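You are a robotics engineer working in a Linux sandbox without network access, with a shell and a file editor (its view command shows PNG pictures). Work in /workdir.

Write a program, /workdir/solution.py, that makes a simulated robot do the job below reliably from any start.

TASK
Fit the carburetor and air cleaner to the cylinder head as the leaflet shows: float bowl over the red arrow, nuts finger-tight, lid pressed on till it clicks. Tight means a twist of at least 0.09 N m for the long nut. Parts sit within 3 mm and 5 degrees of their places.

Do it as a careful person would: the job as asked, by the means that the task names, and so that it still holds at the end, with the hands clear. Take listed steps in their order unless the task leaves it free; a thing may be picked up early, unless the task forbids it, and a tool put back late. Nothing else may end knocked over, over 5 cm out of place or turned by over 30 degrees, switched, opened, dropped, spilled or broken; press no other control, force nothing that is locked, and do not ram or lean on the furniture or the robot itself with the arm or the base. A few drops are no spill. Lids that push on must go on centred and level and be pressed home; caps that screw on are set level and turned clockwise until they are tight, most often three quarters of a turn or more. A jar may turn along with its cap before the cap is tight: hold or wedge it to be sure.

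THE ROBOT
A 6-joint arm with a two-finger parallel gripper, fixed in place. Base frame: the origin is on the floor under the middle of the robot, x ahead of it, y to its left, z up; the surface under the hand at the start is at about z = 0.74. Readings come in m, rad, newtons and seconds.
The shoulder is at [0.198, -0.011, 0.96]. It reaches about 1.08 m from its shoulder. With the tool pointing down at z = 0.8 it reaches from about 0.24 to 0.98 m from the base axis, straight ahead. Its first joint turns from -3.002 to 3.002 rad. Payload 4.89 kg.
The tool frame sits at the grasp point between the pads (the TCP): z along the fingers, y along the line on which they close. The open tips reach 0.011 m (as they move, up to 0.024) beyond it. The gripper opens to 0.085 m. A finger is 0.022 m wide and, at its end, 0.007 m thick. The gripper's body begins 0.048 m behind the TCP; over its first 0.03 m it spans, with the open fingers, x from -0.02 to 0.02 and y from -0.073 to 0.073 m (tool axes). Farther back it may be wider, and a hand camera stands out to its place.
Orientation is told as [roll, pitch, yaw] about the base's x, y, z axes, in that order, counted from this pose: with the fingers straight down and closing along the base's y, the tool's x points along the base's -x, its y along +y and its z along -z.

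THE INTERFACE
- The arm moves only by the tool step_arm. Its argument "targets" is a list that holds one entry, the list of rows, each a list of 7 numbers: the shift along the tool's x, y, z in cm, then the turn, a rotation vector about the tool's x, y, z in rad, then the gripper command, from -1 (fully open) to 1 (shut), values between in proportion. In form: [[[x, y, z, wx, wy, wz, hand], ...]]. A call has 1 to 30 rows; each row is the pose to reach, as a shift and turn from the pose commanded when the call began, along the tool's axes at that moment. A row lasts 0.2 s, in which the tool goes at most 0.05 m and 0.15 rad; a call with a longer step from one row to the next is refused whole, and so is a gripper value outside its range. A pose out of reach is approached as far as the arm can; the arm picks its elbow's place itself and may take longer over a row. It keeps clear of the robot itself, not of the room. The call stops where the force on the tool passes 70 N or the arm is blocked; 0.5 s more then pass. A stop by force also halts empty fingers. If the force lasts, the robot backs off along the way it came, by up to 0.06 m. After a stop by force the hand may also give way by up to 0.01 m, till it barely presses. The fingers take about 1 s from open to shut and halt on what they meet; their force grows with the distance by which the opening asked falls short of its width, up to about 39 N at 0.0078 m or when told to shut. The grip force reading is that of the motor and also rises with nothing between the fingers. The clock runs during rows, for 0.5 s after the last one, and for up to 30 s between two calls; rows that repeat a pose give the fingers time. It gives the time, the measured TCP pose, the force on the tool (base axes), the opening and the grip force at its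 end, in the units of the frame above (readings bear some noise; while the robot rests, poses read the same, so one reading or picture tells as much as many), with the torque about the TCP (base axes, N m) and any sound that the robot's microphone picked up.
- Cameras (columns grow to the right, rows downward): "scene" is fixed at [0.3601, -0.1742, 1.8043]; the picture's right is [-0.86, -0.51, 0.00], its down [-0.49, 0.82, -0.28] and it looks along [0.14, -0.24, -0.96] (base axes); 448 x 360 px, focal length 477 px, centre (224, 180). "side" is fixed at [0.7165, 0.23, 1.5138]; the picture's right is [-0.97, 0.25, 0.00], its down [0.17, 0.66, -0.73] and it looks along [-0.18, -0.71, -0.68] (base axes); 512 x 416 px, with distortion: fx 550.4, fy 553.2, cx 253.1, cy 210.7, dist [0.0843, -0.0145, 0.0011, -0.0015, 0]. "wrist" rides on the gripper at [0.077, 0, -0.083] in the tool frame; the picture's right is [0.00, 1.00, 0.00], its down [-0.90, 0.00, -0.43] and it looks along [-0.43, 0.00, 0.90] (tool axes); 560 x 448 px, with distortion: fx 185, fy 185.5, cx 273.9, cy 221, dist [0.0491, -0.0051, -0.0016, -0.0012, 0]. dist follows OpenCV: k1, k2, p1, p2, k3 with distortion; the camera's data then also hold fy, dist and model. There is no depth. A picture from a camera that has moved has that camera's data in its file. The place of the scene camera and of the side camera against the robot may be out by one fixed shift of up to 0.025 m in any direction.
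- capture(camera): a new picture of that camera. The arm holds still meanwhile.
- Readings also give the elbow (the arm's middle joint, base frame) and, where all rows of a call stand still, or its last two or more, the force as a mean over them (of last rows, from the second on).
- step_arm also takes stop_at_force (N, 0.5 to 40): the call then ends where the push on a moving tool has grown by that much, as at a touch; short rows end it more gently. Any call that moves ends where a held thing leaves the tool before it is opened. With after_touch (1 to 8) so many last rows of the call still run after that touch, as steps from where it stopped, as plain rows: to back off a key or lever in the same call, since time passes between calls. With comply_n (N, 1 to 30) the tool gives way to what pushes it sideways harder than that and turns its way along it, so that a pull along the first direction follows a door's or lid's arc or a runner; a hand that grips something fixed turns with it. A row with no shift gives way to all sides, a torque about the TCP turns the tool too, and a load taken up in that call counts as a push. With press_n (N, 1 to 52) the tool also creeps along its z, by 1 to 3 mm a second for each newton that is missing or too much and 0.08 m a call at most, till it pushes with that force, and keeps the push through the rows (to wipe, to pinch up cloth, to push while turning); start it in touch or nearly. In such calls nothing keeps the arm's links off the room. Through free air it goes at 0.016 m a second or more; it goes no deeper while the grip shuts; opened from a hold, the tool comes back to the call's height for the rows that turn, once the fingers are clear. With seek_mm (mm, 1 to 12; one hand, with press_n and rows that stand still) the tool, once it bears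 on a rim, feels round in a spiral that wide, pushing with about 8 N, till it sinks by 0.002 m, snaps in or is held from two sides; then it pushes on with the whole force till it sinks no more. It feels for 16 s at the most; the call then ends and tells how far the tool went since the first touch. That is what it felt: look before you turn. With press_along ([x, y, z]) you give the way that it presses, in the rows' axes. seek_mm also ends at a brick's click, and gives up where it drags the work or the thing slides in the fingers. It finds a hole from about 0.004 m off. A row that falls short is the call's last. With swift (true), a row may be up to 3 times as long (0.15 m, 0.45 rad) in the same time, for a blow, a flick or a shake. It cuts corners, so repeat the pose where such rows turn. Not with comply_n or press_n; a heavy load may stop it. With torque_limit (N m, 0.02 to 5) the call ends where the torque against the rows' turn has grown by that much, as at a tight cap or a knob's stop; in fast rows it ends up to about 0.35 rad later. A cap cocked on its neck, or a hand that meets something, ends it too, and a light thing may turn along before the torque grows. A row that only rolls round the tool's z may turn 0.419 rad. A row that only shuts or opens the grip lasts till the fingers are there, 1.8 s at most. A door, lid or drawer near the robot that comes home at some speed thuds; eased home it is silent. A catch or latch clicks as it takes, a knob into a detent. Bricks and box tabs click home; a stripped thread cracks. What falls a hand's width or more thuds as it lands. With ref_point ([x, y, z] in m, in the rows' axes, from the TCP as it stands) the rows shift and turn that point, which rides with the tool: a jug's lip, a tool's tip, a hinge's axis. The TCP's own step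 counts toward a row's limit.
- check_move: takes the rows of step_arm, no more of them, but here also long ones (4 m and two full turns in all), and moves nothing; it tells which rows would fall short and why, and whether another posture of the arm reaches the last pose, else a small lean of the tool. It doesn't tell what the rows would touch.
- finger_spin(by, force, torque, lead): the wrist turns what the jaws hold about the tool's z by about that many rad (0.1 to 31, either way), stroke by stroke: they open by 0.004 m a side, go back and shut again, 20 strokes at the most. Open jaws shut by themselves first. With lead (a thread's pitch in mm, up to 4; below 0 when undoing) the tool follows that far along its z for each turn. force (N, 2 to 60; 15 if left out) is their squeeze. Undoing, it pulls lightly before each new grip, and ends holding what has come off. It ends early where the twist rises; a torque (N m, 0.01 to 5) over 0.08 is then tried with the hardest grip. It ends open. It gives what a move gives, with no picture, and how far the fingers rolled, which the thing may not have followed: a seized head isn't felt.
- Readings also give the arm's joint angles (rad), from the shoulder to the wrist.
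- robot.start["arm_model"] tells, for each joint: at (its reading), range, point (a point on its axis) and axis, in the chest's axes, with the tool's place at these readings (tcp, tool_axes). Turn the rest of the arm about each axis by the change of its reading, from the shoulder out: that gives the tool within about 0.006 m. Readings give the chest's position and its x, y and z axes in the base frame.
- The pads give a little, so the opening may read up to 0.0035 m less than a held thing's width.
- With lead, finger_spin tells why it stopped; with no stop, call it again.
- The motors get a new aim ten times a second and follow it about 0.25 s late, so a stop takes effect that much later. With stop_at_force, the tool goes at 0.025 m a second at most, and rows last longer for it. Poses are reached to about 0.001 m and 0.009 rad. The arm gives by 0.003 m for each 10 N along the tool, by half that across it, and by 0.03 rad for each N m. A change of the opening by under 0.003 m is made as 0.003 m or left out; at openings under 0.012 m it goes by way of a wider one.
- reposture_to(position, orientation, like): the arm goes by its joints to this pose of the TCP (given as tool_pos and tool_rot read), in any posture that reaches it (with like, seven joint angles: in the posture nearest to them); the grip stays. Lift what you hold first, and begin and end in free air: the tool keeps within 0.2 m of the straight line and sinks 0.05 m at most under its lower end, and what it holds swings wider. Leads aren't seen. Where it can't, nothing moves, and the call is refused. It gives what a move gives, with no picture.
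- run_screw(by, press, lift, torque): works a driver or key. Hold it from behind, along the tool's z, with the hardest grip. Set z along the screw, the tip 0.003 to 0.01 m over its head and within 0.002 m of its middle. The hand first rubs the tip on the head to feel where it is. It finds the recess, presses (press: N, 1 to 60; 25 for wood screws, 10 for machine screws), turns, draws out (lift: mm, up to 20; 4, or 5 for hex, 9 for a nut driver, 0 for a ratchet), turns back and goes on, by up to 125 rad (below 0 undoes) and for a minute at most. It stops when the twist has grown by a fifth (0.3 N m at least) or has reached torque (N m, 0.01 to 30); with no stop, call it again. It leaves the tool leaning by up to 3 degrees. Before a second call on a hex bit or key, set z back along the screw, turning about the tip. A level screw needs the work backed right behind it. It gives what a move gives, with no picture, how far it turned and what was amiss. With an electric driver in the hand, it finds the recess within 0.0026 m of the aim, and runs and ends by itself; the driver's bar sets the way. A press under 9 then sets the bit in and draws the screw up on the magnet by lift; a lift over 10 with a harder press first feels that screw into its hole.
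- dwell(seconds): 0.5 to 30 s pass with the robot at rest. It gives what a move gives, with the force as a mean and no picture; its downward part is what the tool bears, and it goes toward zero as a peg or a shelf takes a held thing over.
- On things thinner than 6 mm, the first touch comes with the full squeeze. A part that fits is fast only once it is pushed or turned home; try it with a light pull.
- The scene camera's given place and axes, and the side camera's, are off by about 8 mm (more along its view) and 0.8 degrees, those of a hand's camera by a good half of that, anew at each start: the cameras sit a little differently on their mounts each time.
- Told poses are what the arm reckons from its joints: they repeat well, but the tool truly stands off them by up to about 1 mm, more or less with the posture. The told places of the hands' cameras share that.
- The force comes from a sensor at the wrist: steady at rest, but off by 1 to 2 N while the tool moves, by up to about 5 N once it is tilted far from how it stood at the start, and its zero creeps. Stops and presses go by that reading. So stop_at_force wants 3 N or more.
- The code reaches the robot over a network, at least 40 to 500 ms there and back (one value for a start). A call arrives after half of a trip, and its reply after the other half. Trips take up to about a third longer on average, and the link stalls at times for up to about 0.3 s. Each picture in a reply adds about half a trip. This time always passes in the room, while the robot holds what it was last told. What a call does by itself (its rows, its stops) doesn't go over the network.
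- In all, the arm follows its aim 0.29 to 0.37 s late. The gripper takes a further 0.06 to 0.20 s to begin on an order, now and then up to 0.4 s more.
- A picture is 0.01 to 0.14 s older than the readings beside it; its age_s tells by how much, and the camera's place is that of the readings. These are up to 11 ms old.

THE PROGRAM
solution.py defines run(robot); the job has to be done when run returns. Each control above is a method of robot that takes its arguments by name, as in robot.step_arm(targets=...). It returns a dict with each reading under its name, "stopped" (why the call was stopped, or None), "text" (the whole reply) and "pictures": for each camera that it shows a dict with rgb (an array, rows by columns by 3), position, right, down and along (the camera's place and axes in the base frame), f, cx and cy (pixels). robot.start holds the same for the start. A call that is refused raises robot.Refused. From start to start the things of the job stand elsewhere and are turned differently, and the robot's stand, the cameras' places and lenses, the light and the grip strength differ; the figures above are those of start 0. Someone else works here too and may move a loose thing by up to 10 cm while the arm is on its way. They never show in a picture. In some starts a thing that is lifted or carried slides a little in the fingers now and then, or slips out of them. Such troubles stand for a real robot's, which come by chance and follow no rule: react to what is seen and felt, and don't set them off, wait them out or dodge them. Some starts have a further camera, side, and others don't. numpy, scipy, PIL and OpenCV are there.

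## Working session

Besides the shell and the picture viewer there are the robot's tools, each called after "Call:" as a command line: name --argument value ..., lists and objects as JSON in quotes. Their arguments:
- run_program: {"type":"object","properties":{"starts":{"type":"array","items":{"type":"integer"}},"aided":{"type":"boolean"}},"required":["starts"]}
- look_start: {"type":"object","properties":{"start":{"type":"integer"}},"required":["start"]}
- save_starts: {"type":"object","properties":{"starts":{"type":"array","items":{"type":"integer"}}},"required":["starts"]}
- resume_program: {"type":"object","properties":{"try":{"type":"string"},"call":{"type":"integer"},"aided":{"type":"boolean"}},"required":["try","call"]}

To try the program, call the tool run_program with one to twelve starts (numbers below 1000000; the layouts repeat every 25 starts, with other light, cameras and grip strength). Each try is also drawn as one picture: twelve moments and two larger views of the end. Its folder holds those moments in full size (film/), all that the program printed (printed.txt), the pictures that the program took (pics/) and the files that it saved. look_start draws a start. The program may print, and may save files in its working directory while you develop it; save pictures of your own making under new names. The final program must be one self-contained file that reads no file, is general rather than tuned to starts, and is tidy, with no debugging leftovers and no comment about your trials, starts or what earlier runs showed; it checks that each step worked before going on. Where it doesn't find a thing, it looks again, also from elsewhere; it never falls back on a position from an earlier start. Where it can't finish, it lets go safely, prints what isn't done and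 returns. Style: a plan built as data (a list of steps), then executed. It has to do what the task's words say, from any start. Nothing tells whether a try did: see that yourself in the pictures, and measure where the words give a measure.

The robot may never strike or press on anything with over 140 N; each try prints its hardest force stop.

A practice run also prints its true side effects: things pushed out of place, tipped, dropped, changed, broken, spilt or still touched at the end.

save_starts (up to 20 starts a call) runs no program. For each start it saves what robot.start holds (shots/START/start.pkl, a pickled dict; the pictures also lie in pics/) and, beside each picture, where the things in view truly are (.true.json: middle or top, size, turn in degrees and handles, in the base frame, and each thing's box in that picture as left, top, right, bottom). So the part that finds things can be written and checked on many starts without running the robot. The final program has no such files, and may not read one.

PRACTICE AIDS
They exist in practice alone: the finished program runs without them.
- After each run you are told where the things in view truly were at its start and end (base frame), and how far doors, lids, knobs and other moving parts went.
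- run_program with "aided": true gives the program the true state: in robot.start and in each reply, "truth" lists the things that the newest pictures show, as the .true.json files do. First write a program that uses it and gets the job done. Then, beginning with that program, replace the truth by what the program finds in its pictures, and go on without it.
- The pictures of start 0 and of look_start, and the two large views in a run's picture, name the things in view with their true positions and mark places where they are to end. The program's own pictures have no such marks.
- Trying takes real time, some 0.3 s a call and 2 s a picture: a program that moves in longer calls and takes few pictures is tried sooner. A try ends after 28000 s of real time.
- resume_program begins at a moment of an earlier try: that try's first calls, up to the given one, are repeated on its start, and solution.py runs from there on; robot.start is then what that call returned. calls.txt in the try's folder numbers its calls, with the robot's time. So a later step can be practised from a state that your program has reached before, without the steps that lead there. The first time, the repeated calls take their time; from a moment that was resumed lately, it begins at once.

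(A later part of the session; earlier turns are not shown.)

```bash
cd /workdir && wc -l src/*.py dev/*.py && cat src/a_head.py src/b_view.py
```

```text
   118 src/a_head.py
   149 src/b_view.py
   243 src/c_model.py
   168 src/d_find.py
   115 src/e_arm.py
    94 src/f_plan.py
   500 src/g_job.py
    36 dev/base.py
    74 dev/cam.py
    94 dev/dbg.py
    45 dev/dims.py
    15 dev/e1.py
    48 dev/e10.py
    15 dev/e11.py
    24 dev/e2.py
    45 dev/e3.py
    20 dev/e4.py
    20 dev/e5.py
    49 dev/e6.py
    61 dev/e7.py
    31 dev/e8.py
    16 dev/e9.py
     9 dev/edit.py
    17 dev/heads.py
    26 dev/lib.py
    13 dev/mont.py
    70 dev/plan.py
    32 dev/rv.py
    12 dev/show.py
     6 dev/t1.py
    23 dev/t10.py
    10 dev/t11.py
    15 dev/t2.py
    27 dev/t3.py
    15 dev/t4.py
    19 dev/t5.py
    23 dev/t6.py
    15 dev/t7.py
    11 dev/t8.py
     7 dev/t9.py
     9 dev/tab.py
    13 dev/tab2.py
     7 dev/v1.py
    22 dev/x.py
  2381 total
"""Fits the carburetor and air cleaner to the cylinder head, in the order of the leaflet.

The hand camera is calibrated on the grain of the bench.  Edge models of the parts are then
found in its pictures.  PLAN lists the steps; each one looks at its part just before taking it,
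measures it in the fingers, fits it, and checks the result.

Lengths are in metres, except in the part models, which are drawn in millimetres.  The frame of
a part has its origin in the middle of its underside, x along the two studs and the red arrow
toward -y.
"""
from dataclasses import dataclass, replace
from itertools import product

import cv2
import numpy as np
from scipy.optimize import least_squares
from scipy.spatial.transform import Rotation

MM = 0.001
BENCH_Z = 0.74
UP = np.array([0.0, 0.0, 1.0])
DOWN_AXES = np.diag([-1.0, 1.0, -1.0])      # the tool's axes at orientation [0, 0, 0]
CAMERA_IN_TOOL = np.array([0.0768, 0.0, -0.083])


class Trouble(Exception):
    """A step did not work."""


# ---------------------------------------------------------------- geometry

def turn(vector):
    return Rotation.from_rotvec(vector).as_matrix()


def turn_z(angle):
    return turn(UP * angle)


def turn_of(matrix):
    return Rotation.from_matrix(matrix).as_rotvec()


def heading(angle):
    return np.array([np.cos(angle), np.sin(angle), 0.0])


def bearing(vector):
    return float(np.arctan2(vector[1], vector[0]))


def wrap(angle, period=2 * np.pi):
    return (angle + period / 2) % period - period / 2


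def unit(vectors):
    return vectors / np.maximum(np.linalg.norm(vectors, axis=-1, keepdims=True), 1e-12)


def at_height(point, z):
    return np.array([point[0], point[1], z])


def tool_axes(yaw, lean=0.0):
    """Fingers down, then leaned so that they point along the heading `yaw`, away from the camera."""
    return turn_z(yaw) @ turn([0.0, -lean, 0.0]) @ DOWN_AXES


@dataclass
class Pose:
    p: np.ndarray
    R: np.ndarray

    @staticmethod
    def flat(point, yaw):
        return Pose(np.array(point, float), turn_z(yaw))

    def __call__(self, points):
        return np.asarray(points) @ self.R.T + self.p

    def __matmul__(self, other):
        return Pose(self(other.p), self.R @ other.R)

    def inverse(self):
        return Pose(-self.R.T @ self.p, self.R.T)

    def shifted(self, by):
        return Pose(self.p + by, self.R)

    def gap_to(self, other):
        """The distance and the angle between two poses."""
        return np.linalg.norm(other.p - self.p), np.linalg.norm(turn_of(self.R.T @ other.R))

    def near(self, other, distance, angle):
        return bool(np.all(np.array(self.gap_to(other)) < (distance, angle)))

    @property
    def yaw(self):
        return bearing(self.R[:, 0])

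    @property
    def tilt(self):
        return float(np.arccos(np.clip(self.R[2, 2], -1, 1)))


HALF_TURN = Pose.flat((0, 0, 0), np.pi)


def lean_of(tool):
    return float(np.arccos(np.clip(-tool.R[2, 2], -1, 1)))


def tip_reach(opening):
    """How far the fingertips stand out beyond the TCP."""
    return float(np.interp(opening, [0.015, 0.03, 0.045, 0.06, 0.072, 0.085],
                           [0.0243, 0.0237, 0.0221, 0.0191, 0.0159, 0.0113]))


# ---------------------------------------------------------------- pictures

def hand_blocks(opening):
    """Corners of convex blocks that cover what the hand camera sees of the hand (tool frame)."""
    tip, gap = tip_reach(opening) / MM, opening / 2 / MM
    sections = [[(11, gap, gap + 7.5, tip), (11, gap, gap + 14, tip - 38)],
                [(18, gap + 1, gap + 12, tip - 42), (19.5, 6, 22, -62)],
                [(14, gap + 6, gap + 24, tip - 44), (12, 45, 72, -75)],
                [(18, 0, 30, -50), (38, 0, 42, -85)]]
    for side in (-1, 1):
        for block in sections:
            yield MM * np.array([(x, side * y, z) for half, inner, outer, z in block
                                 for x in (-half, half) for y in (inner, outer)])


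def told_place(picture):
    left, _, right = np.linalg.svd(np.column_stack([picture[key] for key in ("right", "down", "along")]))
    return Pose(np.array(picture["position"], float), left @ right)


class View:
    """A picture with its camera.  `fix` is the camera's true offset from its told place."""

    def __init__(self, picture, fix=np.zeros(6), tool=None, opening=0.085):
        self.rgb = np.asarray(picture["rgb"])
        self.log = np.log(self.rgb.astype(np.float32) + 12)
        self.soft = cv2.GaussianBlur(np.sqrt(self.rgb.astype(np.float32) + 12) / 8, (0, 0), 0.6)
        self.told = told_place(picture)
        self.focal = np.array([picture["f"], picture.get("fy", picture["f"])])
        self.centre = np.array([picture["cx"], picture["cy"]]) - 0.5
        self.lens = np.array(picture.get("dist", np.zeros(5)), float)
        self.tool, self.opening = tool, opening
        self.correct(fix)

    def correct(self, fix):
        self.camera = self.told @ Pose(fix[:3], turn(fix[3:6]))
        self.free = np.zeros(self.rgb.shape[:2], np.uint8)
        self.free[3:-3, 3:-3] = 1
        if self.tool is not None:
            for block in hand_blocks(self.opening):
                share = np.linspace(0, 1, 8)[:, None, None, None]
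                edges = (block[:, None] * share + block[None] * (1 - share)).reshape(-1, 3)
                hull = cv2.convexHull(np.round(self.project(self.tool(edges))).astype(np.int32))
                cv2.fillConvexPoly(self.free, hull, 0)
            self.free = cv2.erode(self.free, np.ones((5, 5)))

    def bend(self, x, y):
        k1, k2, p1, p2, k3 = self.lens
        r2 = np.minimum(x * x + y * y, 5)
        gain = 1 + r2 * (k1 + r2 * (k2 + r2 * k3))
        return np.stack([x * gain + 2 * p1 * x * y + p2 * (r2 + 2 * x * x),
                         y * gain + p1 * (r2 + 2 * y * y) + 2 * p2 * x * y], -1)

    def project(self, points):
        local = (np.asarray(points) - self.camera.p) @ self.camera.R
        depth = np.maximum(local[..., 2], 1e-3)
        x, y = np.clip(local[..., 0] / depth, -9, 9), np.clip(local[..., 1] / depth, -9, 9)
        return self.bend(x, y) * self.focal + self.centre

    def rays(self, pixels):
        target = (np.asarray(pixels, float) - self.centre) / self.focal
        guess = target.copy()
        for _ in range(12):
            guess += target - self.bend(guess[..., 0], guess[..., 1])
        return np.concatenate([guess, np.ones_like(guess[..., :1])], -1)

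    @staticmethod
    def sample(image, pixels):
        grid = pixels.astype(np.float32).reshape(len(pixels), -1, 2)
        values = cv2.remap(image, grid[..., 0], grid[..., 1], cv2.INTER_LINEAR)
        return values.reshape(pixels.shape[:-1] + image.shape[2:])

    def sees(self, pixels):
        return self.sample(self.free, pixels) > 0


class Sheet:
    """A level grid of points, on which pictures are laid out as if seen from straight above."""

    def __init__(self, middle, half_x, half_y, step, yaw=0.0):
        self.frame, self.step = Pose.flat(at_height(middle, 0), yaw), step
        self.half = np.array([round(half_x / step), round(half_y / step)])
        self.cells = np.stack(np.meshgrid(*[np.arange(2 * n + 1) for n in self.half]), -1)

    def point(self, cells, z):
        flat = (np.asarray(cells) - self.half) * self.step
        return self.frame(np.concatenate([flat, np.full_like(flat[..., :1], z)], -1))

    def lay(self, view, z):
        """The picture's log colours on the plane at height z, and how sharply each cell is seen."""
        points = self.point(self.cells, z)
        pixels = view.project(points)
        seen = cv2.erode(view.sees(pixels).astype(np.uint8), np.ones((5, 5)))
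        drop = max(view.camera.p[2] - z, 0.0)
        sharpness = view.focal[0] * MM * drop / np.sum((points - view.camera.p) ** 2, -1)
        return view.sample(view.log, pixels), (seen * sharpness).astype(np.float32)


def grain_matches(views, sheet, z, levels):
    """Points of the bench's grain followed from each picture into each other one."""
    laid = []
    for view in views:
        colours, sharpness = sheet.lay(view, z)
        grey = colours.mean(-1)
        grain = cv2.GaussianBlur(grey, (0, 0), 1.0) - cv2.GaussianBlur(grey, (0, 0), 6.0)
        usable = cv2.erode((sharpness > 0.25).astype(np.uint8), np.ones((25, 25)))
        laid.append((np.clip(128 + 600 * grain, 0, 255).astype(np.uint8), usable))
    for i, (first, mask_i) in enumerate(laid):
        for j, (second, mask_j) in enumerate(laid[:i]):
            start = cv2.goodFeaturesToTrack(first, 120, 0.002, 20, mask=mask_i & mask_j, blockSize=9)
            if start is None:
                continue
            track = dict(winSize=(25, 25), maxLevel=levels)
            end, there, misfit = cv2.calcOpticalFlowPyrLK(first, second, start, None, **track)
            back, home, _ = cv2.calcOpticalFlowPyrLK(second, first, end, None, **track)
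            good = ((there & home > 0) & (misfit < 14) & (np.linalg.norm(back - start, axis=2) < 0.5)).ravel()
            if good.sum() > 3:
                rays = [views[k].camera.inverse()(sheet.point(cells[good, 0], z))
                        for k, cells in ((i, start), (j, end))]
                yield views[i], rays[0], views[j], rays[1]
                yield views[j], rays[1], views[i], rays[0]


def calibrate(views, middle):
    """The hand camera's offset and the bench's height that make all pictures of the bench agree."""
    sheet = Sheet(middle, 0.24, 0.24, 0.001)
    state = np.r_[np.zeros(6), BENCH_Z]
    for levels, scales in ((3, (3.0, 1.0, 0.3)), (0, (0.3,)), (0, (0.2,))):
        matches = list(grain_matches(views, sheet, state[6], levels))
        if sum(len(match[1]) for match in matches) < 200:
            raise Trouble("the hand camera could not be calibrated")

        def misfit(x):
            offset = Pose(x[:3], turn(x[3:6]))
            errors = [x[:3] / 0.02, x[3:6] / 0.05, [(x[6] - BENCH_Z) / 0.01]]
            for one, rays, other, seen in matches:
                camera = one.told @ offset
                rays = rays @ camera.R.T
                local = (other.told @ offset).inverse()(camera.p + rays * (x[6] - camera.p[2]) / rays[:, 2:])
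                errors.append(((local / local[:, 2:] - seen / seen[:, 2:])[:, :2] * other.focal).ravel())
            return np.concatenate(errors)

        for scale in scales:
            state = least_squares(misfit, state, loss="cauchy", f_scale=scale, x_scale=MM).x
        for view in views:
            view.correct(state[:6])
    return state[:6], state[6]
```

```bash
cd /workdir && cat src/c_model.py
```

```text
# ---------------------------------------------------------------- edge models

class Edges:
    """Points on the edges of a thing, each with its direction and the normal of its wall.

    drop: where the wall faces the camera, the outline lies this much lower.
    face: the edge shows only while this direction faces the camera.
    girth: the point lies on the axis of a rod, whose outline is this far to the side.
    """

    def __init__(self, rows):
        self.rows = rows
        self.point, self.along, self.normal, self.face = (rows[:, i:i + 3] for i in (0, 3, 6, 9))
        self.drop, self.girth = rows[:, 12], rows[:, 13]

    @staticmethod
    def of(point, along, normal=0.0, face=0.0, drop=0.0, girth=0.0):
        rows = np.zeros((len(point), 14))
        rows[:, :3], rows[:, 3:6], rows[:, 6:9], rows[:, 9:12] = point * MM, along, normal, face
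        rows[:, 12], rows[:, 13] = drop * MM, girth * MM
        return Edges(rows)

    def __add__(self, other):
        return Edges(np.vstack([self.rows, other.rows]))

    def narrowed(self, share):
        return Edges(self.rows * np.r_[1, share, np.ones(12)])

    def where(self, keep):
        return Edges(self.rows[keep(*(self.point / MM).T)])

    def seen_from(self, eye):
        """Points, directions and outward normals of the edges that show from `eye`."""
        toward = unit(eye - self.point)
        beside = unit(np.cross(self.along, toward)) * np.sign(self.girth)[:, None]
        facing = np.sum(self.normal * toward, 1) > 0
        points = self.point + beside * np.abs(self.girth)[:, None] - UP * (facing * self.drop)[:, None]
        shows = (np.sum(self.face * toward, 1) > 0.12) | ~self.face.any(1)
        return points[shows], self.along[shows], (self.normal + beside)[shows]


def outline(discs, z, drop=0.0, hole=False, foot=False, spacing=1.5):
    """The level outline round some discs (x, y, radius), of a hole, or of the foot of a wall."""
    angles = np.linspace(0, 2 * np.pi, 361)
    rays = np.column_stack([np.cos(angles), np.sin(angles)])
    discs = np.array(discs, float)
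    outermost = discs[np.argmax(rays @ discs[:, :2].T + discs[:, 2], 1)]
    ring = outermost[:, :2] + rays * outermost[:, 2:]
    ring[-1] = ring[0]
    run = np.r_[0, np.cumsum(np.linalg.norm(np.diff(ring, axis=0), axis=1))]
    marks = np.linspace(0, run[-1], 4 * max(3, round(run[-1] / spacing / 4)), endpoint=False)
    x, y, angle = (np.interp(marks, run, values) for values in (*ring.T, angles))
    normal = np.column_stack([np.cos(angle), np.sin(angle), 0 * x]) * (-1 if hole else 1)
    return Edges.of(np.column_stack([x, y, 0 * x + z]), np.cross(UP, normal), normal, normal * foot, drop)


def line(start, end, normal=0.0, face=0.0, girth=0.0, spacing=1.5):
    start, end = np.array(start, float), np.array(end, float)
    count = max(2, round(np.linalg.norm(end - start) / spacing))
    return Edges.of(np.linspace(start, end, count), unit(end - start), normal, face, girth=girth)


def rod(start, end, radius, spacing=1.5):
    return line(start, end, girth=radius, spacing=spacing) + line(start, end, girth=-radius, spacing=spacing)


def corners(length, width, radius, y=0.0):
    return [(i * (length / 2 - radius), y + j * (width / 2 - radius), radius) for i in (-1, 1) for j in (-1, 1)]


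@dataclass
class Block:
    """A box that the hand must keep out of."""
    pose: Pose
    half: np.ndarray

    def at(self, pose):
        return Block(pose @ self.pose, self.half)

    def distance(self, points):
        beyond = np.abs((points - self.pose.p) @ self.pose.R) - self.half
        return np.linalg.norm(np.maximum(beyond, 0), axis=-1) + np.minimum(beyond.max(-1), 0)

    def points(self):
        return self.pose(self.half * np.array(list(product((-1, 0, 1), repeat=3))))


def block(length, width, height, x=0.0, y=0.0, z=0.0, lean=0.0):
    foot = Pose(MM * np.array([x, y, z]), turn([-lean, 0, 0]))
    return Block(foot @ Pose.flat(UP * height * MM / 2, 0), MM * np.array([length, width, height]) / 2)


@dataclass
class Pinch:
    """A way to hold a part: the line on which the fingers close, and where the pads touch it."""
    across: float               # degrees from the part's x
    width: float
    touch: tuple
    floor: float                # the fingers reach down to this height
    cost: float = 0.0           # how much less sure it is than the best one
    fits: bool = True           # else it only serves to bring the part to a better place


@dataclass(eq=False)
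class Model:
    name: str
    top: Edges                  # edges at about one height, for finding the thing
    more: list                  # further edges, for fitting it
    colours: list               # (colour, points that show it)
    bulk: list                  # blocks that hold it
    pinches: list = ()
    symmetric: bool = True      # the same after half a turn
    rest: float = 0.0           # height of its underside over the bench at the start
    squeeze: float = 0.004      # how far under its width the fingers are told to go
    soft: bool = False          # it squashes between them

    def __post_init__(self):
        self.edges = sum(self.more, self.top)
        self.points = np.vstack([piece.points() for piece in self.bulk])


# Colours as (brightness, red over green, blue over green), in logs against the bench's own colour:
# the middle of the range and its half width.
COLOURS = {
    "blue": ((0.2, -0.56, 0.5), (0.9, 0.3, 0.3)),
    "red": ((0.05, 0.58, -0.02), (0.8, 0.3, 0.2)),
    "brass": ((0.3, -0.04, -0.38), (1.0, 0.15, 0.22)),
    "brown": ((-0.1, 0.2, -0.06), (0.8, 0.22, 0.2)),
    "metal": ((0.4, -0.17, 0.12), (0.9, 0.11, 0.14)),
    "grey": ((0.05, -0.18, 0.17), (0.65, 0.1, 0.1)),
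    "black": ((-0.55, -0.15, 0.15), (0.65, 0.1, 0.11)),
    "orange": ((0.1, 0.47, -0.54), (0.7, 0.25, 0.3)),
    "yellow": ((0.3, -0.05, -0.65), (0.7, 0.14, 0.3)),
    "beige": ((0.4, -0.08, -0.08), (0.6, 0.1, 0.13)),
    "paper": ((0.8, -0.13, 0.05), (0.5, 0.1, 0.15)),
}

STUD_X = 21.5
STUD_TIP_Z = 152.0
PORT_Z = 64.0
ON_DIAMOND = [(x * i, y * j) for x, y in ((14, 3), (10, 9), (0, 13.5)) for i in (-1, 1) for j in (-1, 1)]
ON_OBLONG = [(x, y) for x in (-45, -33, 33, 45) for y in (-14, 0, 14)] + [(0, 16), (0, -16)]
NUT_LYING = Pose(MM * np.array([9, 0, 7.2]), turn([0, -np.radians(93), 0]) @ turn_z(np.pi / 2))
NUT_ON_HEAD = Pose(MM * 18 * UP, turn([np.pi, 0, 0]))


def spots(colour, z, *places):
    return colour, MM * np.array([(x, y, z) for x, y in places])


def diamond(margin=0.0):
    return [(0, 0, 16.9 + margin), (STUD_X, 0, 7.9 + margin), (-STUD_X, 0, 7.9 + margin)]


def holes(z):
    return (outline([(0, 0, 10)], z, hole=True) + outline([(STUD_X, 0, 3.6)], z, hole=True, spacing=1.0)
            + outline([(-STUD_X, 0, 3.6)], z, hole=True, spacing=1.0))


def side_pinches(width, z, floor):
    return [Pinch(90, width, (x, 0, z), floor, 0.01 * abs(x)) for x in (0, -20, 20, -38, 38)]


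def flat_part(name, colour, thickness, margin):
    length = 58.8 + 2 * margin
    return Model(name, outline(diamond(margin), thickness, thickness) + holes(thickness), [],
                 [spots(colour, thickness, *ON_DIAMOND)], [block(length, 33.8 + 2 * margin, thickness)],
                 [Pinch(0, length, (0, 0, thickness / 2), thickness - 7),
                  Pinch(90, 33.8 + 2 * margin, (0, 0, thickness - 0.2), 0.3, 1.0)], rest=0.014)


def oblong_part(name, colour, length, width, radius, height, floor, **rest):
    shape = corners(length, width, radius)
    return Model(name, outline(shape, height, spacing=2.5), [outline(shape, 0, foot=True, spacing=2.5)],
                 [spots(colour, height, *ON_OBLONG)], [block(length, width, height)],
                 side_pinches(width, (floor + height) / 2 + 2, floor), **rest)


def nut_edges():
    """Drawn standing on its flange, then laid on its side with the flange toward +x."""
    edges = outline([(0, 0, 7.2)], 0, foot=True, spacing=1.0) + outline([(0, 0, 7.2)], 1.4, foot=True, spacing=1.0)
    for radius, z, side in ((7.2, 0, -UP), (2.9, 0, -UP), (2.9, 18, UP)):
        ring = outline([(0, 0, radius)], z, spacing=1.2)
        ring.face[:] = side
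        edges += ring
    for angle in np.arange(6) * np.pi / 3:
        one, other, flat = 6.8 * heading(angle), 6.8 * heading(angle + np.pi / 3), heading(angle + np.pi / 6)
        edges += line(one + 3 * UP, one + 17 * UP, face=flat) + line(other + 3 * UP, other + 17 * UP, face=flat)
        edges += line(one + 17.8 * UP, other + 17.8 * UP, face=flat) + line(one + 17.8 * UP, other + 17.8 * UP, face=UP)
    edges.rows[:, :12] = (edges.rows[:, :12].reshape(-1, 4, 3) @ NUT_LYING.R.T).reshape(-1, 12)
    edges.point += NUT_LYING.p
    return edges


PORT_GASKET = flat_part("port gasket", "blue", 1.5, 1.3)
CARB_GASKET = flat_part("carburetor gasket", "red", 1.5, 1.3)
SPACER = flat_part("spacer plate", "brass", 4.0, 0.0)
INSULATOR = Model(
    "insulator block", outline(diamond(), 14) + holes(14),
    [outline(diamond(), 0, foot=True).where(lambda x, y, z: y < 5),
     outline(corners(60, 28, 5.5, y=27), 3, 3).where(lambda x, y, z: y > 22)],
    [spots("brown", 14, *ON_DIAMOND), spots("brown", 3, (-20, 32), (0, 33), (20, 32))],
    [block(58.8, 33.8, 14), block(60, 28, 3, y=27)],
    [Pinch(0, 58.8, (0, 0, 11), 3.5)] + [Pinch(across, 33.8, (0, 0, 11), 4.5, 0.3) for across in (66, 90, 114)],
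    symmetric=False)
CARBURETOR = Model(
    "carburetor", outline(diamond(), 52) + holes(52), [rod((0, -25, 26), (0, -39, 26), 21.2)],
    [spots("metal", 52, *ON_DIAMOND), spots("brass", 44, (-6, -34), (0, -31), (6, -34), (0, -37))],
    [block(58.8, 44, 52, y=5), block(46, 32, 48, y=-33)],
    [Pinch(0, 58.8, (0, 0, 48), 36), Pinch(0, 42.4, (0, -35, 26), 17, fits=False)], symmetric=False)
BASE = Model(
    "air cleaner base", outline(corners(124, 60, 14), 4, 4, spacing=2.5) + holes(4),
    [outline(corners(116.5, 52.3, 11.2), 12, spacing=2.5), outline(corners(111.5, 47.3, 8.8), 12, hole=True, spacing=2.5)],
    [spots("grey", 4, *ON_OBLONG)],
    [block(124, 60, 4)] + [piece for i in (-1, 1) for piece in (block(116, 3, 12, y=25 * i), block(3, 52, 12, x=57 * i))],
    side_pinches(60, 3.5, 0.8))
FILTER = oblong_part("pleated filter", "orange", 109.5, 45.4, 9.5, 28, 12)
FOAM = oblong_part("foam pad", "yellow", 108, 44, 9.5, 9, 1.6, squeeze=0.011, soft=True)
LID = oblong_part("air cleaner lid", "black", 124.3, 60, 14.5, 43, 20)
NUT = Model(
    "long nut", nut_edges().where(lambda x, y, z: z > 10), [nut_edges().where(lambda x, y, z: z <= 10)],
    [spots("metal", 12.7, *product((-6, -2, 2, 5), (-1.5, 1.5)))], [block(18, 14, 14)],
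    [Pinch(90, 13.8, (-4, 0, 6.5), 1.3), Pinch(0, 18.2, (0, 0, 6.5), 1.3, fits=False)]
    + [Pinch(across, 15, (0, 0, 6.5), 1.3, 0.3, fits=False) for across in (75, 105)], symmetric=False, squeeze=0.008)
HEAD = Model(
    "cylinder head",
    outline(corners(155.5, 143.4, 0.5, y=-4.4), 18, spacing=4)
    + outline([(0, -73.3, 0.1), (-18.7, -46.3, 0.1), (18.7, -46.3, 0.1)], 18),
    [outline([(x, y, 4)], 18.5) for x in (-67.2, 67.2) for y in (-64.8, 57)]
    + [outline([(0, 0, 9.8)], PORT_Z, hole=True)]
    + [rod((x, 0, PORT_Z + 6), (x, 0, STUD_TIP_Z - 3), 2.8) + outline([(x, 0, 2.6)], STUD_TIP_Z, spacing=0.7)
       for x in (-STUD_X, STUD_X)],
    [spots("red", 18, (0, -60), (-6, -53), (6, -53)),
     spots("beige", 18, (-40, -62), (40, -62), (-55, -45), (55, -45), (-55, 60), (55, 60))],
    [block(156, 144, 18, y=-4), block(68, 82, PORT_Z, y=6), block(24, 52, 58, x=-44, y=7)]
    + [block(44, 18, 56, x=54, y=12)] + [block(6, 6, STUD_TIP_Z, x=x) for x in (-STUD_X, STUD_X)], symmetric=False)
LEAFLET = Model(
    "leaflet", line((-210, 0, 0), (210, 0, 0), normal=(0, -1, 0), spacing=4), [],
    [("paper", MM * np.array([(x, y, 2 * y) for x in (-195, -120, 0, 30, 195) for y in (5, 20)]))],
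    [block(424, 20, 300, y=8, lean=0.47), block(424, 70, 265, y=160)], symmetric=False)
STAND = block(36, 66, 12.8, z=-14)
```

```bash
cd /workdir && cat src/d_find.py src/e_arm.py
```

```text
# ---------------------------------------------------------------- finding and fitting

# How far a guess may be off, along and about its own x, y and z.
LYING = np.array([0.01, 0.01, 0.0005, 0.002, 0.002, 0.2])
STACKED = np.array([0.002, 0.002, 0.001, 0.03, 0.03, 0.05])
LEVEL = np.array([0.002, 0.002, 0.0005, 0.002, 0.002, 0.05])
SLIDING = np.array([0.001, 0.0001, 0.001, 0.001, 0.05, 0.001])


def tint(log_colours):
    red, green, blue = np.moveaxis(log_colours, -1, 0)
    return np.stack([(red + green + blue) / 3, red - green, blue - green], -1)


def bench_colour(views, middle, z):
    sheet = Sheet(middle, 0.2, 0.3, 0.004, bearing(middle))
    laid = [sheet.lay(view, z) for view in views]
    return np.median(np.concatenate([tint(colours[sharp > 0]) for colours, sharp in laid]), 0)


def colours_at(points, views, bench):
    """The median tint of each point that is in view."""
    seen = np.full((len(views), len(points), 3), np.nan)
    for row, view in zip(seen, views):
        pixels = view.project(points)
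        row[view.sees(pixels)] = (tint(view.sample(view.log, pixels)) - bench)[view.sees(pixels)]
    return np.nanmedian(seen[:, np.isfinite(seen[..., 0]).any(0)], 0) if np.isfinite(seen).any() else seen[0, :0]


def colour_match(model, pose, views, bench):
    """From 0 to 1: how well the pictures show the model's colours at this pose."""
    marks = []
    for name, points in model.colours:
        seen = colours_at(pose(points), views, bench)
        middle, spread = COLOURS[name]
        if len(seen):
            marks.append(np.mean(1 / (1 + np.sum(((seen - middle) / spread) ** 4, 1))))
    return float(np.prod(marks) ** (1 / len(marks))) if marks else 0.0


def edge_field(views, sheet, z):
    """Edge directions (as doubled angles) on the plane at height z, averaged over the pictures."""
    total, weight = 0.0, 0.0
    for view in views:
        colours, sharpness = sheet.lay(view, z)
        colours = cv2.GaussianBlur(tint(colours) * np.float32([1, 1.5, 1.5]), (0, 0), 0.7)
        slope = cv2.Sobel(colours, -1, 1, 0, scale=1 / 8) + 1j * cv2.Sobel(colours, -1, 0, 1, scale=1 / 8)
        total = total + sharpness ** 2 * np.sum(slope ** 2, -1) / (np.sum(np.abs(slope) ** 2, -1) + 0.04 ** 2)
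        weight = weight + sharpness ** 2
    return total / (weight + 0.02)


def peaks(score, count, apart):
    """The cells (column, row) of the highest local maxima."""
    rows, columns = np.nonzero((score >= cv2.dilate(score, np.ones((apart, apart)))) & (score > 0))
    order = np.argsort(-score[rows, columns])[:count]
    return np.column_stack([columns[order], rows[order]])


def search(model, views, sheet, z, bench, count=25):
    """Poses on the sheet, with the underside at height z, that look like the model: (score, pose)."""
    edges = edge_field(views, sheet, z + np.median(model.top.point[:, 2]))
    planes = [cv2.GaussianBlur(part.astype(np.float32), (0, 0), 0.7) for part in (edges.real, edges.imag)]
    span = np.linalg.norm(model.top.point[:, :2], axis=1).max() / sheet.step
    half = int(span) + 2
    mirrored = np.allclose(model.top.point[:, :2].mean(0), 0, atol=3 * MM)
    sweep = np.pi if mirrored else 2 * np.pi
    angles = np.linspace(0, sweep, int(sweep * span / 1.8) + 1, endpoint=False)
    best, best_angle = np.zeros((2,) + edges.shape, np.float32)
    for angle in angles:
        cells = np.round(model.top.point @ turn_z(angle).T / sheet.step).astype(int) + half
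        doubled = 2 * (np.arctan2(model.top.along[:, 1], model.top.along[:, 0]) + angle) + np.pi
        score = 0
        for plane, weights in zip(planes, (np.cos(doubled), np.sin(doubled))):
            kernel = np.zeros((2 * half + 1, 2 * half + 1), np.float32)
            np.add.at(kernel, (cells[:, 1], cells[:, 0]), weights / len(weights))
            score = score + cv2.filter2D(plane, -1, kernel, borderType=cv2.BORDER_CONSTANT)
        best_angle[score > best] = angle
        best = np.maximum(best, score)
    found = []
    for column, row in peaks(best, count, 9):
        for flip in (0.0, np.pi) if mirrored and not model.symmetric else (0.0,):
            pose = Pose.flat(sheet.point([column, row], z), sheet.frame.yaw + best_angle[row, column] + flip)
            found.append((float(best[row, column]) * (0.1 + 0.9 * colour_match(model, pose, views, bench)), pose))
    return sorted(found, key=lambda entry: -entry[0])


def nearest_edges(edges, pose, view, reach):
    """For each edge point in view: where the picture shows an edge within `reach` pixels, and how clearly."""
    points, along, outward = edges.seen_from(pose.inverse()(view.camera.p))
    pixels = view.project(pose(points))
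    across = unit(view.project(pose(points + along * 1e-4)) - pixels)[:, ::-1] * [1, -1]
    across *= np.where(np.sum(across * (view.project(pose(points + outward * 1e-4)) - pixels), 1) < 0, -1, 1)[:, None]
    offsets = np.arange(-reach - 1, reach + 1.01, 0.5)
    path = pixels[:, None] + across[:, None] * offsets[:, None]
    sideways = across[:, None, ::-1] * [0.7, -0.7]
    profile = sum(view.sample(view.soft, path + k * sideways) for k in (-1, 0, 1)) / 3
    slope = np.linalg.norm(profile[:, 2:] - profile[:, :-2], axis=2)
    before, here, after = slope[:, :-2], slope[:, 1:-1], slope[:, 2:]
    merit = here / (here + 0.1) * ((here >= before) & (here > after)) / (1 + (offsets[2:-2] / reach) ** 2)
    pick = np.arange(len(points)), merit.argmax(1)
    bow = np.minimum(before[pick] - 2 * here[pick] + after[pick], -1e-6)
    shift = offsets[2:-2][pick[1]] + np.clip(0.25 * (before[pick] - after[pick]) / bow, -0.25, 0.25)
    clarity = (merit[pick] > 0) * here[pick] ** 2 / (here[pick] ** 2 + 0.04 ** 2)
    shown = view.sees(pixels)
    return points[shown], (pixels + across * shift[:, None])[shown], across[shown], clarity[shown]


def fit(edges, guess, views, slack, reaches=(4, 3, 2, 1.5, 1.5)):
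    """Lays the edges on the pictures.  Gives the pose, and the share of the edges that the pictures show there."""
    def posed(x):
        return guess @ Pose(x[:3], turn(x[3:6]))

    slack = np.r_[slack, 0.3]           # the last unknown is how much blur widens the thing, in pixels
    state, share = np.zeros(7), 0.0
    for reach in reaches:
        found = [(view, *nearest_edges(edges, posed(state), view, reach)) for view in views]
        clarity = np.concatenate([entry[4] for entry in found])
        if len(clarity) < 20:
            return guess, 0.0

        def gaps(x):
            pose = posed(x)
            return np.concatenate([np.sum((view.project(pose(points)) - pixels) * across, 1) + x[6]
                                   for view, points, pixels, across, _ in found])

        for _ in range(3):
            gap = gaps(state)
            nudges = np.diag([1e-5] * 7)
            slopes = np.column_stack([gaps(state + nudge) - gap for nudge in nudges]) / 1e-5 * slack
            weight = clarity / (1 + (gap / (0.3 * reach)) ** 2) ** 2
            state += slack * np.linalg.solve(slopes.T @ (slopes * weight[:, None]) + np.eye(7),
                                             -slopes.T @ (gap * weight) - state / slack)
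        share = float(np.mean(clarity * (np.abs(gaps(state)) < 0.8)))
    return posed(state), share


def likeness(model, guess, views, bench, slack):
    """The fitted pose, and from 0 to 1 how much the pictures look like the model there."""
    pose, share = fit(model.edges, guess, views, slack)
    return pose, share * np.sqrt(colour_match(model, pose, views, bench))


def traced(edges, pose, view, frame):
    """The edges just where this picture shows them, told in `frame`."""
    points, pixels, across, clarity = nearest_edges(edges, pose, view, 2)
    depth = view.camera.inverse()(pose(points))[:, 2:]
    here, along, outward = ((frame.inverse() @ view.camera)(view.rays(pixels + step) * depth)[clarity > 0.3]
                            for step in (0, across[:, ::-1] * [1, -1], across))
    return Edges.of(here / MM, unit(along - here), unit(outward - here))


def best_fit(edges, guess, offsets, views, slack, margin):
    """The best of the fits that begin at these offsets from the guess.  One that ends far off must win by `margin`."""
    fits = [fit(edges, guess @ offset, views, slack) for offset in offsets]
    return max(fits, key=lambda entry: entry[1] - margin * (not entry[0].near(guess, 0.002, 1.0)))


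def bright_specks(views, sheet, z):
    """Small bright grey spots, such as a nut makes from afar, the clearest first."""
    laid = [sheet.lay(view, z) for view in views]
    weight = sum(sharpness ** 2 for _, sharpness in laid)
    shine = sum(tint(colours) @ np.float32([0.5, -1.2, 1.0]) * sharpness ** 2 for colours, sharpness in laid)
    shine = cv2.GaussianBlur(shine / (weight + 1e-6), (0, 0), 1.6)
    ring = cv2.circle(np.zeros((25, 25), np.uint8), (12, 12), 9, 1, 2)
    return sheet.point(peaks((shine - cv2.dilate(shine, ring)) * (weight > 0.01), 12, 9), z)


# ---------------------------------------------------------------- the arm

SHOULDER = np.array([0.06, 0.0, 0.96])
FULL_OPENING = 0.085


def posture(tool):
    """The arm at a tool pose: its first joint's angle, its last joint's, and its two wrist centres."""
    wrist = tool.p - 0.242 * tool.R[:, 2]
    swing = bearing(wrist - SHOULDER) - np.arcsin(0.134 / max(np.hypot(*(wrist - SHOULDER)[:2]), 0.135))
    beside = heading(swing + np.pi / 2)
    ahead = unit(np.cross(tool.R[:, 2], beside))
    roll = np.arctan2(np.cross(-ahead, tool.R[:, 0]) @ tool.R[:, 2], -ahead @ tool.R[:, 0])
    return swing, roll, wrist, wrist - 0.1 * ahead - 0.134 * beside


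def reachable(tool):
    _, roll, wrist, forearm_end = posture(tool)
    return (np.hypot(*(wrist - SHOULDER)[:2]) > 0.21 and 0.24 < np.linalg.norm(forearm_end - SHOULDER) < 0.811
            and abs(roll) < 2.98)


def strain(tool):
    """A cost for postures near the limits of the arm."""
    _, roll, _, forearm_end = posture(tool)
    return 0.02 * abs(roll) + 2 * max(0, abs(np.linalg.norm(forearm_end - SHOULDER) - 0.6) - 0.18)


def lean_and_twist(tool):
    """Splits the tool's orientation into a turn about the vertical and a lean that follows it."""
    lean = unit(np.cross(-UP, tool.R[:, 2])) * lean_of(tool)
    return lean, bearing((turn(-lean) @ tool.R @ DOWN_AXES)[:, 0])


def way(start, goal, pace):
    """Poses along the straight line, turning the way round that the last joint allows."""
    (lean_a, twist_a), (lean_b, twist_b) = lean_and_twist(start), lean_and_twist(goal)
    (swing_a, roll_a, *_), (swing_b, roll_b, *_) = posture(start), posture(goal)
    twist = (swing_b - swing_a) - (roll_b - roll_a)
    twist += wrap(twist_b - twist_a - twist)
    angle = abs(twist) + np.linalg.norm(lean_b - lean_a)
    count = int(max(np.linalg.norm(goal.p - start.p) / pace, angle / 0.14) + 0.999) or 1
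    return [Pose(start.p + share * (goal.p - start.p),
                 turn(lean_a + share * (lean_b - lean_a)) @ turn_z(twist_a + share * twist) @ DOWN_AXES)
            for share in np.arange(1, count + 1) / count]


class Hand:
    """The robot's controls, in terms of poses in the base frame as the hand camera's data tell it."""

    def __init__(self, robot):
        self.robot = robot
        self.fix = np.zeros(6)
        self.asked = FULL_OPENING
        self.carrying = False
        self.offsets = [np.zeros(3)]        # from the tool's readings to the camera's data
        self.note(robot.start)
        self.mount = Pose(CAMERA_IN_TOOL, self.pose.R.T @ told_place(robot.start["pictures"]["wrist"]).R)

    def note(self, reply, aim=None):
        """Takes in the readings.  Rows count from the pose last commanded, so that is followed up as `aim`."""
        self.reply = reply
        axes = Rotation.from_euler("xyz", reply["tool_rot"]).as_matrix() @ DOWN_AXES
        self.aim = self.pose = Pose(reply["tool_pos"] + np.median(self.offsets[-9:], 0), axes)
        if aim and not reply["stopped"] and aim.near(self.pose, 0.003, 0.03):
            error = aim.inverse() @ self.pose
            self.aim = aim @ Pose(error.p / 4, turn(turn_of(error.R) / 4))
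        self.opening = reply["grip_width"]
        self.gripping = reply["finger_force"] > 1.5

    def follow(self, poses, **options):
        steps = [self.aim.inverse() @ pose for pose in poses]
        rows = [[*map(float, 100 * step.p), *map(float, turn_of(step.R)), float(1 - 2 * self.asked / FULL_OPENING)]
                for step in steps]
        self.note(self.robot.step_arm(targets=[rows], **options), poses[-1])

    def move(self, goal, pace=0.045, touch=None):
        """Goes straight to the goal, by `pace` in each row.  Tells whether a touch stopped it."""
        options = {"stop_at_force": touch} if touch else {}
        for _ in range(len(way(self.aim, goal, pace)) // 20 + 3):
            poses = way(self.aim, goal, pace)[:20]
            self.follow(poses + poses[-1:] * (3 if pace > 0.003 else 0), **options)
            why = self.reply["stopped"] or ""
            if "left the tool" in why:
                if self.carrying:
                    raise Trouble("it slipped in the fingers")
            elif why and touch:
                return True
            elif why:
                raise Trouble("the arm met something")
            elif self.pose.near(goal, 0.003, 0.03):
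                return False
        raise Trouble("the arm fell short of a pose")

    def creep(self, goal, touch=4):
        """Comes down on the goal in short steps, so that a touch stays light.  Tells whether there was one."""
        for rise in np.arange(self.pose.p[2] - goal.p[2] - 0.002, 0.001, -0.002).tolist() + [0.0]:
            if self.move(goal.shifted(UP * rise), 0.0011, touch):
                return True
        return False

    def rise(self, by):
        self.move(self.aim.shifted(UP * by), 0.012)

    def grip(self, opening):
        self.asked = float(np.clip(opening, 0, FULL_OPENING))
        self.follow([self.aim] * 3)

    def look(self):
        picture = self.robot.capture(camera="wrist")["pictures"]["wrist"]
        self.pose = told_place(picture) @ self.mount.inverse()
        self.offsets.append(self.pose.p - self.reply["tool_pos"])
        return View(picture, self.fix, self.pose, self.opening)
```

```bash
cd /workdir && cat src/f_plan.py
```

```text
# ---------------------------------------------------------------- room to move

def finger_balls(opening):
    """Balls (x, y, z, radius) that fill the fingers, in the tool frame."""
    gap, tip = opening / 2 / MM, tip_reach(opening) / MM
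    return MM * np.array([(x, side * (gap + radius), tip - back, radius) for side in (-1, 1)
                          for back, radius in ((3.5, 3.7), (11, 4.2), (20, 5), (31, 7))
                          for x in (radius - 11, 0, 11 - radius)])


def body_balls(opening):
    gap, tip = opening / 2 / MM, tip_reach(opening) / MM
    knuckles = [(x, side * y, z, radius) for side in (-1, 1) for x in (-7, 7)
                for y, z, radius in ((gap + 11, tip - 46, 12), (gap / 2 + 30, -42, 13), (58, -62, 14), (20, -62, 14))]
    trunk = [(0, 0, z, 40) for z in (-92, -130, -170, -205)]
    return MM * np.array(knuckles + trunk + [(82, 0, -94, 21), (55, 0, -110, 20), (-46, 0, -66, 18), (-46, 0, -88, 18)])


def clearance(tool, opening, blocks, floor, held=None):
    """The least distance of arm, hand and held points from the blocks; of all but the fingers from the floor."""
    _, _, wrist, forearm_end = posture(tool)
    fingers, body = finger_balls(opening), body_balls(opening)
    carried = np.zeros((0, 3)) if held is None else tool(held)
    links = np.linspace(wrist, forearm_end, 4)
    centres = np.vstack([tool(body[:, :3]), links, tool(fingers[:, :3]), carried])
    radii = np.concatenate([body[:, 3], [0.058] * 4, fingers[:, 3], np.zeros(len(carried))])
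    over_floor = (centres[:, 2] - radii - floor)[:len(body) + 4].min()
    return min([over_floor] + [(piece.distance(centres) - radii).min() for piece in blocks])


def route(start, goal, room):
    """Waypoints up, across and down, as low and as far out as reach and `room(pose)` allow."""
    def raised(pose, z, pull):
        return Pose(at_height(pose.p, max(z, pose.p[2])) - heading(bearing(pose.p - SHOULDER)) * pull, pose.R)

    best, best_room = None, -np.inf
    for z, pull_a, pull_b in product((0.0, 0.86, 0.92, 0.97, 1.02, 1.08), (0, 0.04, 0.1, 0.2), (0, 0.04, 0.1, 0.2)):
        stops = [start, raised(start, z, pull_a), raised(goal, z, pull_b), goal]
        if not (reachable(stops[1]) and reachable(stops[2])) or (z == 0 and not start.near(goal, 0.05, 0.5)):
            continue
        poses = [pose for a, b in zip(stops, stops[1:]) for pose in way(a, b, 0.02)]
        if all(reachable(pose) for pose in poses if not pose.near(start, 0.01, 0.1)):
            least = min(room(pose) - min(0.025, 0.2 * pose.gap_to(start)[0], 0.2 * pose.gap_to(goal)[0]) for pose in poses)
            if least > best_room:
                best, best_room = stops[1:], least
            if least > 0:
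                break
    if best_room < -0.008:
        raise Trouble("there is no clear way for the arm")
    return best


@dataclass
class Grasp:
    tool: Pose                  # in the part's frame
    width: float
    fits: bool
    cost: float
    opening: float = FULL_OPENING


def grasps(model, floor):
    """All ways to hold a part that keep the fingers above `floor`, the plainest first.

    The hand may lean about the line on which it closes; to gain reach, that line may slope as well.
    """
    found = []
    for pinch, side, lean, slope in product(model.pinches, (-1, 1), np.radians(np.arange(-60, 61, 7.5)),
                                            np.radians([0, -10, 10, -18, 18, -25, 25])):
        yaw = np.radians(pinch.across) + side * np.pi / 2
        axes = turn(heading(yaw) * slope) @ tool_axes(yaw, lean)
        width = MM * pinch.width / np.cos(slope)
        touch = MM * np.array(pinch.touch) - UP * width / 2 * abs(np.sin(slope))
        cover = min(MM * pinch.touch[2] - max(MM * pinch.floor, floor), 0.006 if slope else 1)
        sine, cosine = abs(np.sin(lean)), np.cos(lean)
        inward = min(0.011, cover / (2 * sine + 1e-9))
        on_pad = [np.sign(lean) * (0.011 - inward), 0, tip_reach(width) - (cover - inward * sine) / cosine]
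        if slope and touch[2] - cover - (width / 2 + 0.012) * abs(np.sin(slope)) < floor:
            continue
        cost = pinch.cost + lean ** 2 + 0.1 * (lean > 0) + 3 * abs(slope) + 0.5 * bool(slope)
        found += [Grasp(Pose(touch - axes @ on_pad, axes), width, pinch.fits and not slope, cost + extra, width + gap)
                  for gap, extra in ((0.014, 0), (0.008, 0.05), (0.005, 0.3))]
    return sorted(found, key=lambda grasp: grasp.cost)


def viewpoints(point, distance, swing, slant):
    """Tool poses from which the hand camera has the point in clear view, the nearest to the wish first."""
    sight = np.array([-np.sin(0.25), 0, np.cos(0.25)])
    leans = sorted((0, 0.2, 0.4, 0.6), key=lambda lean: abs(lean - slant))
    for farther, lean, share in product((0, 0.05, 0.1, 0.18), leans, (1, 0.5, 0)):
        axes = tool_axes(bearing(point - SHOULDER) + share * swing, lean)
        yield Pose(point - axes @ (CAMERA_IN_TOOL + (distance + farther) * sight), axes)
```

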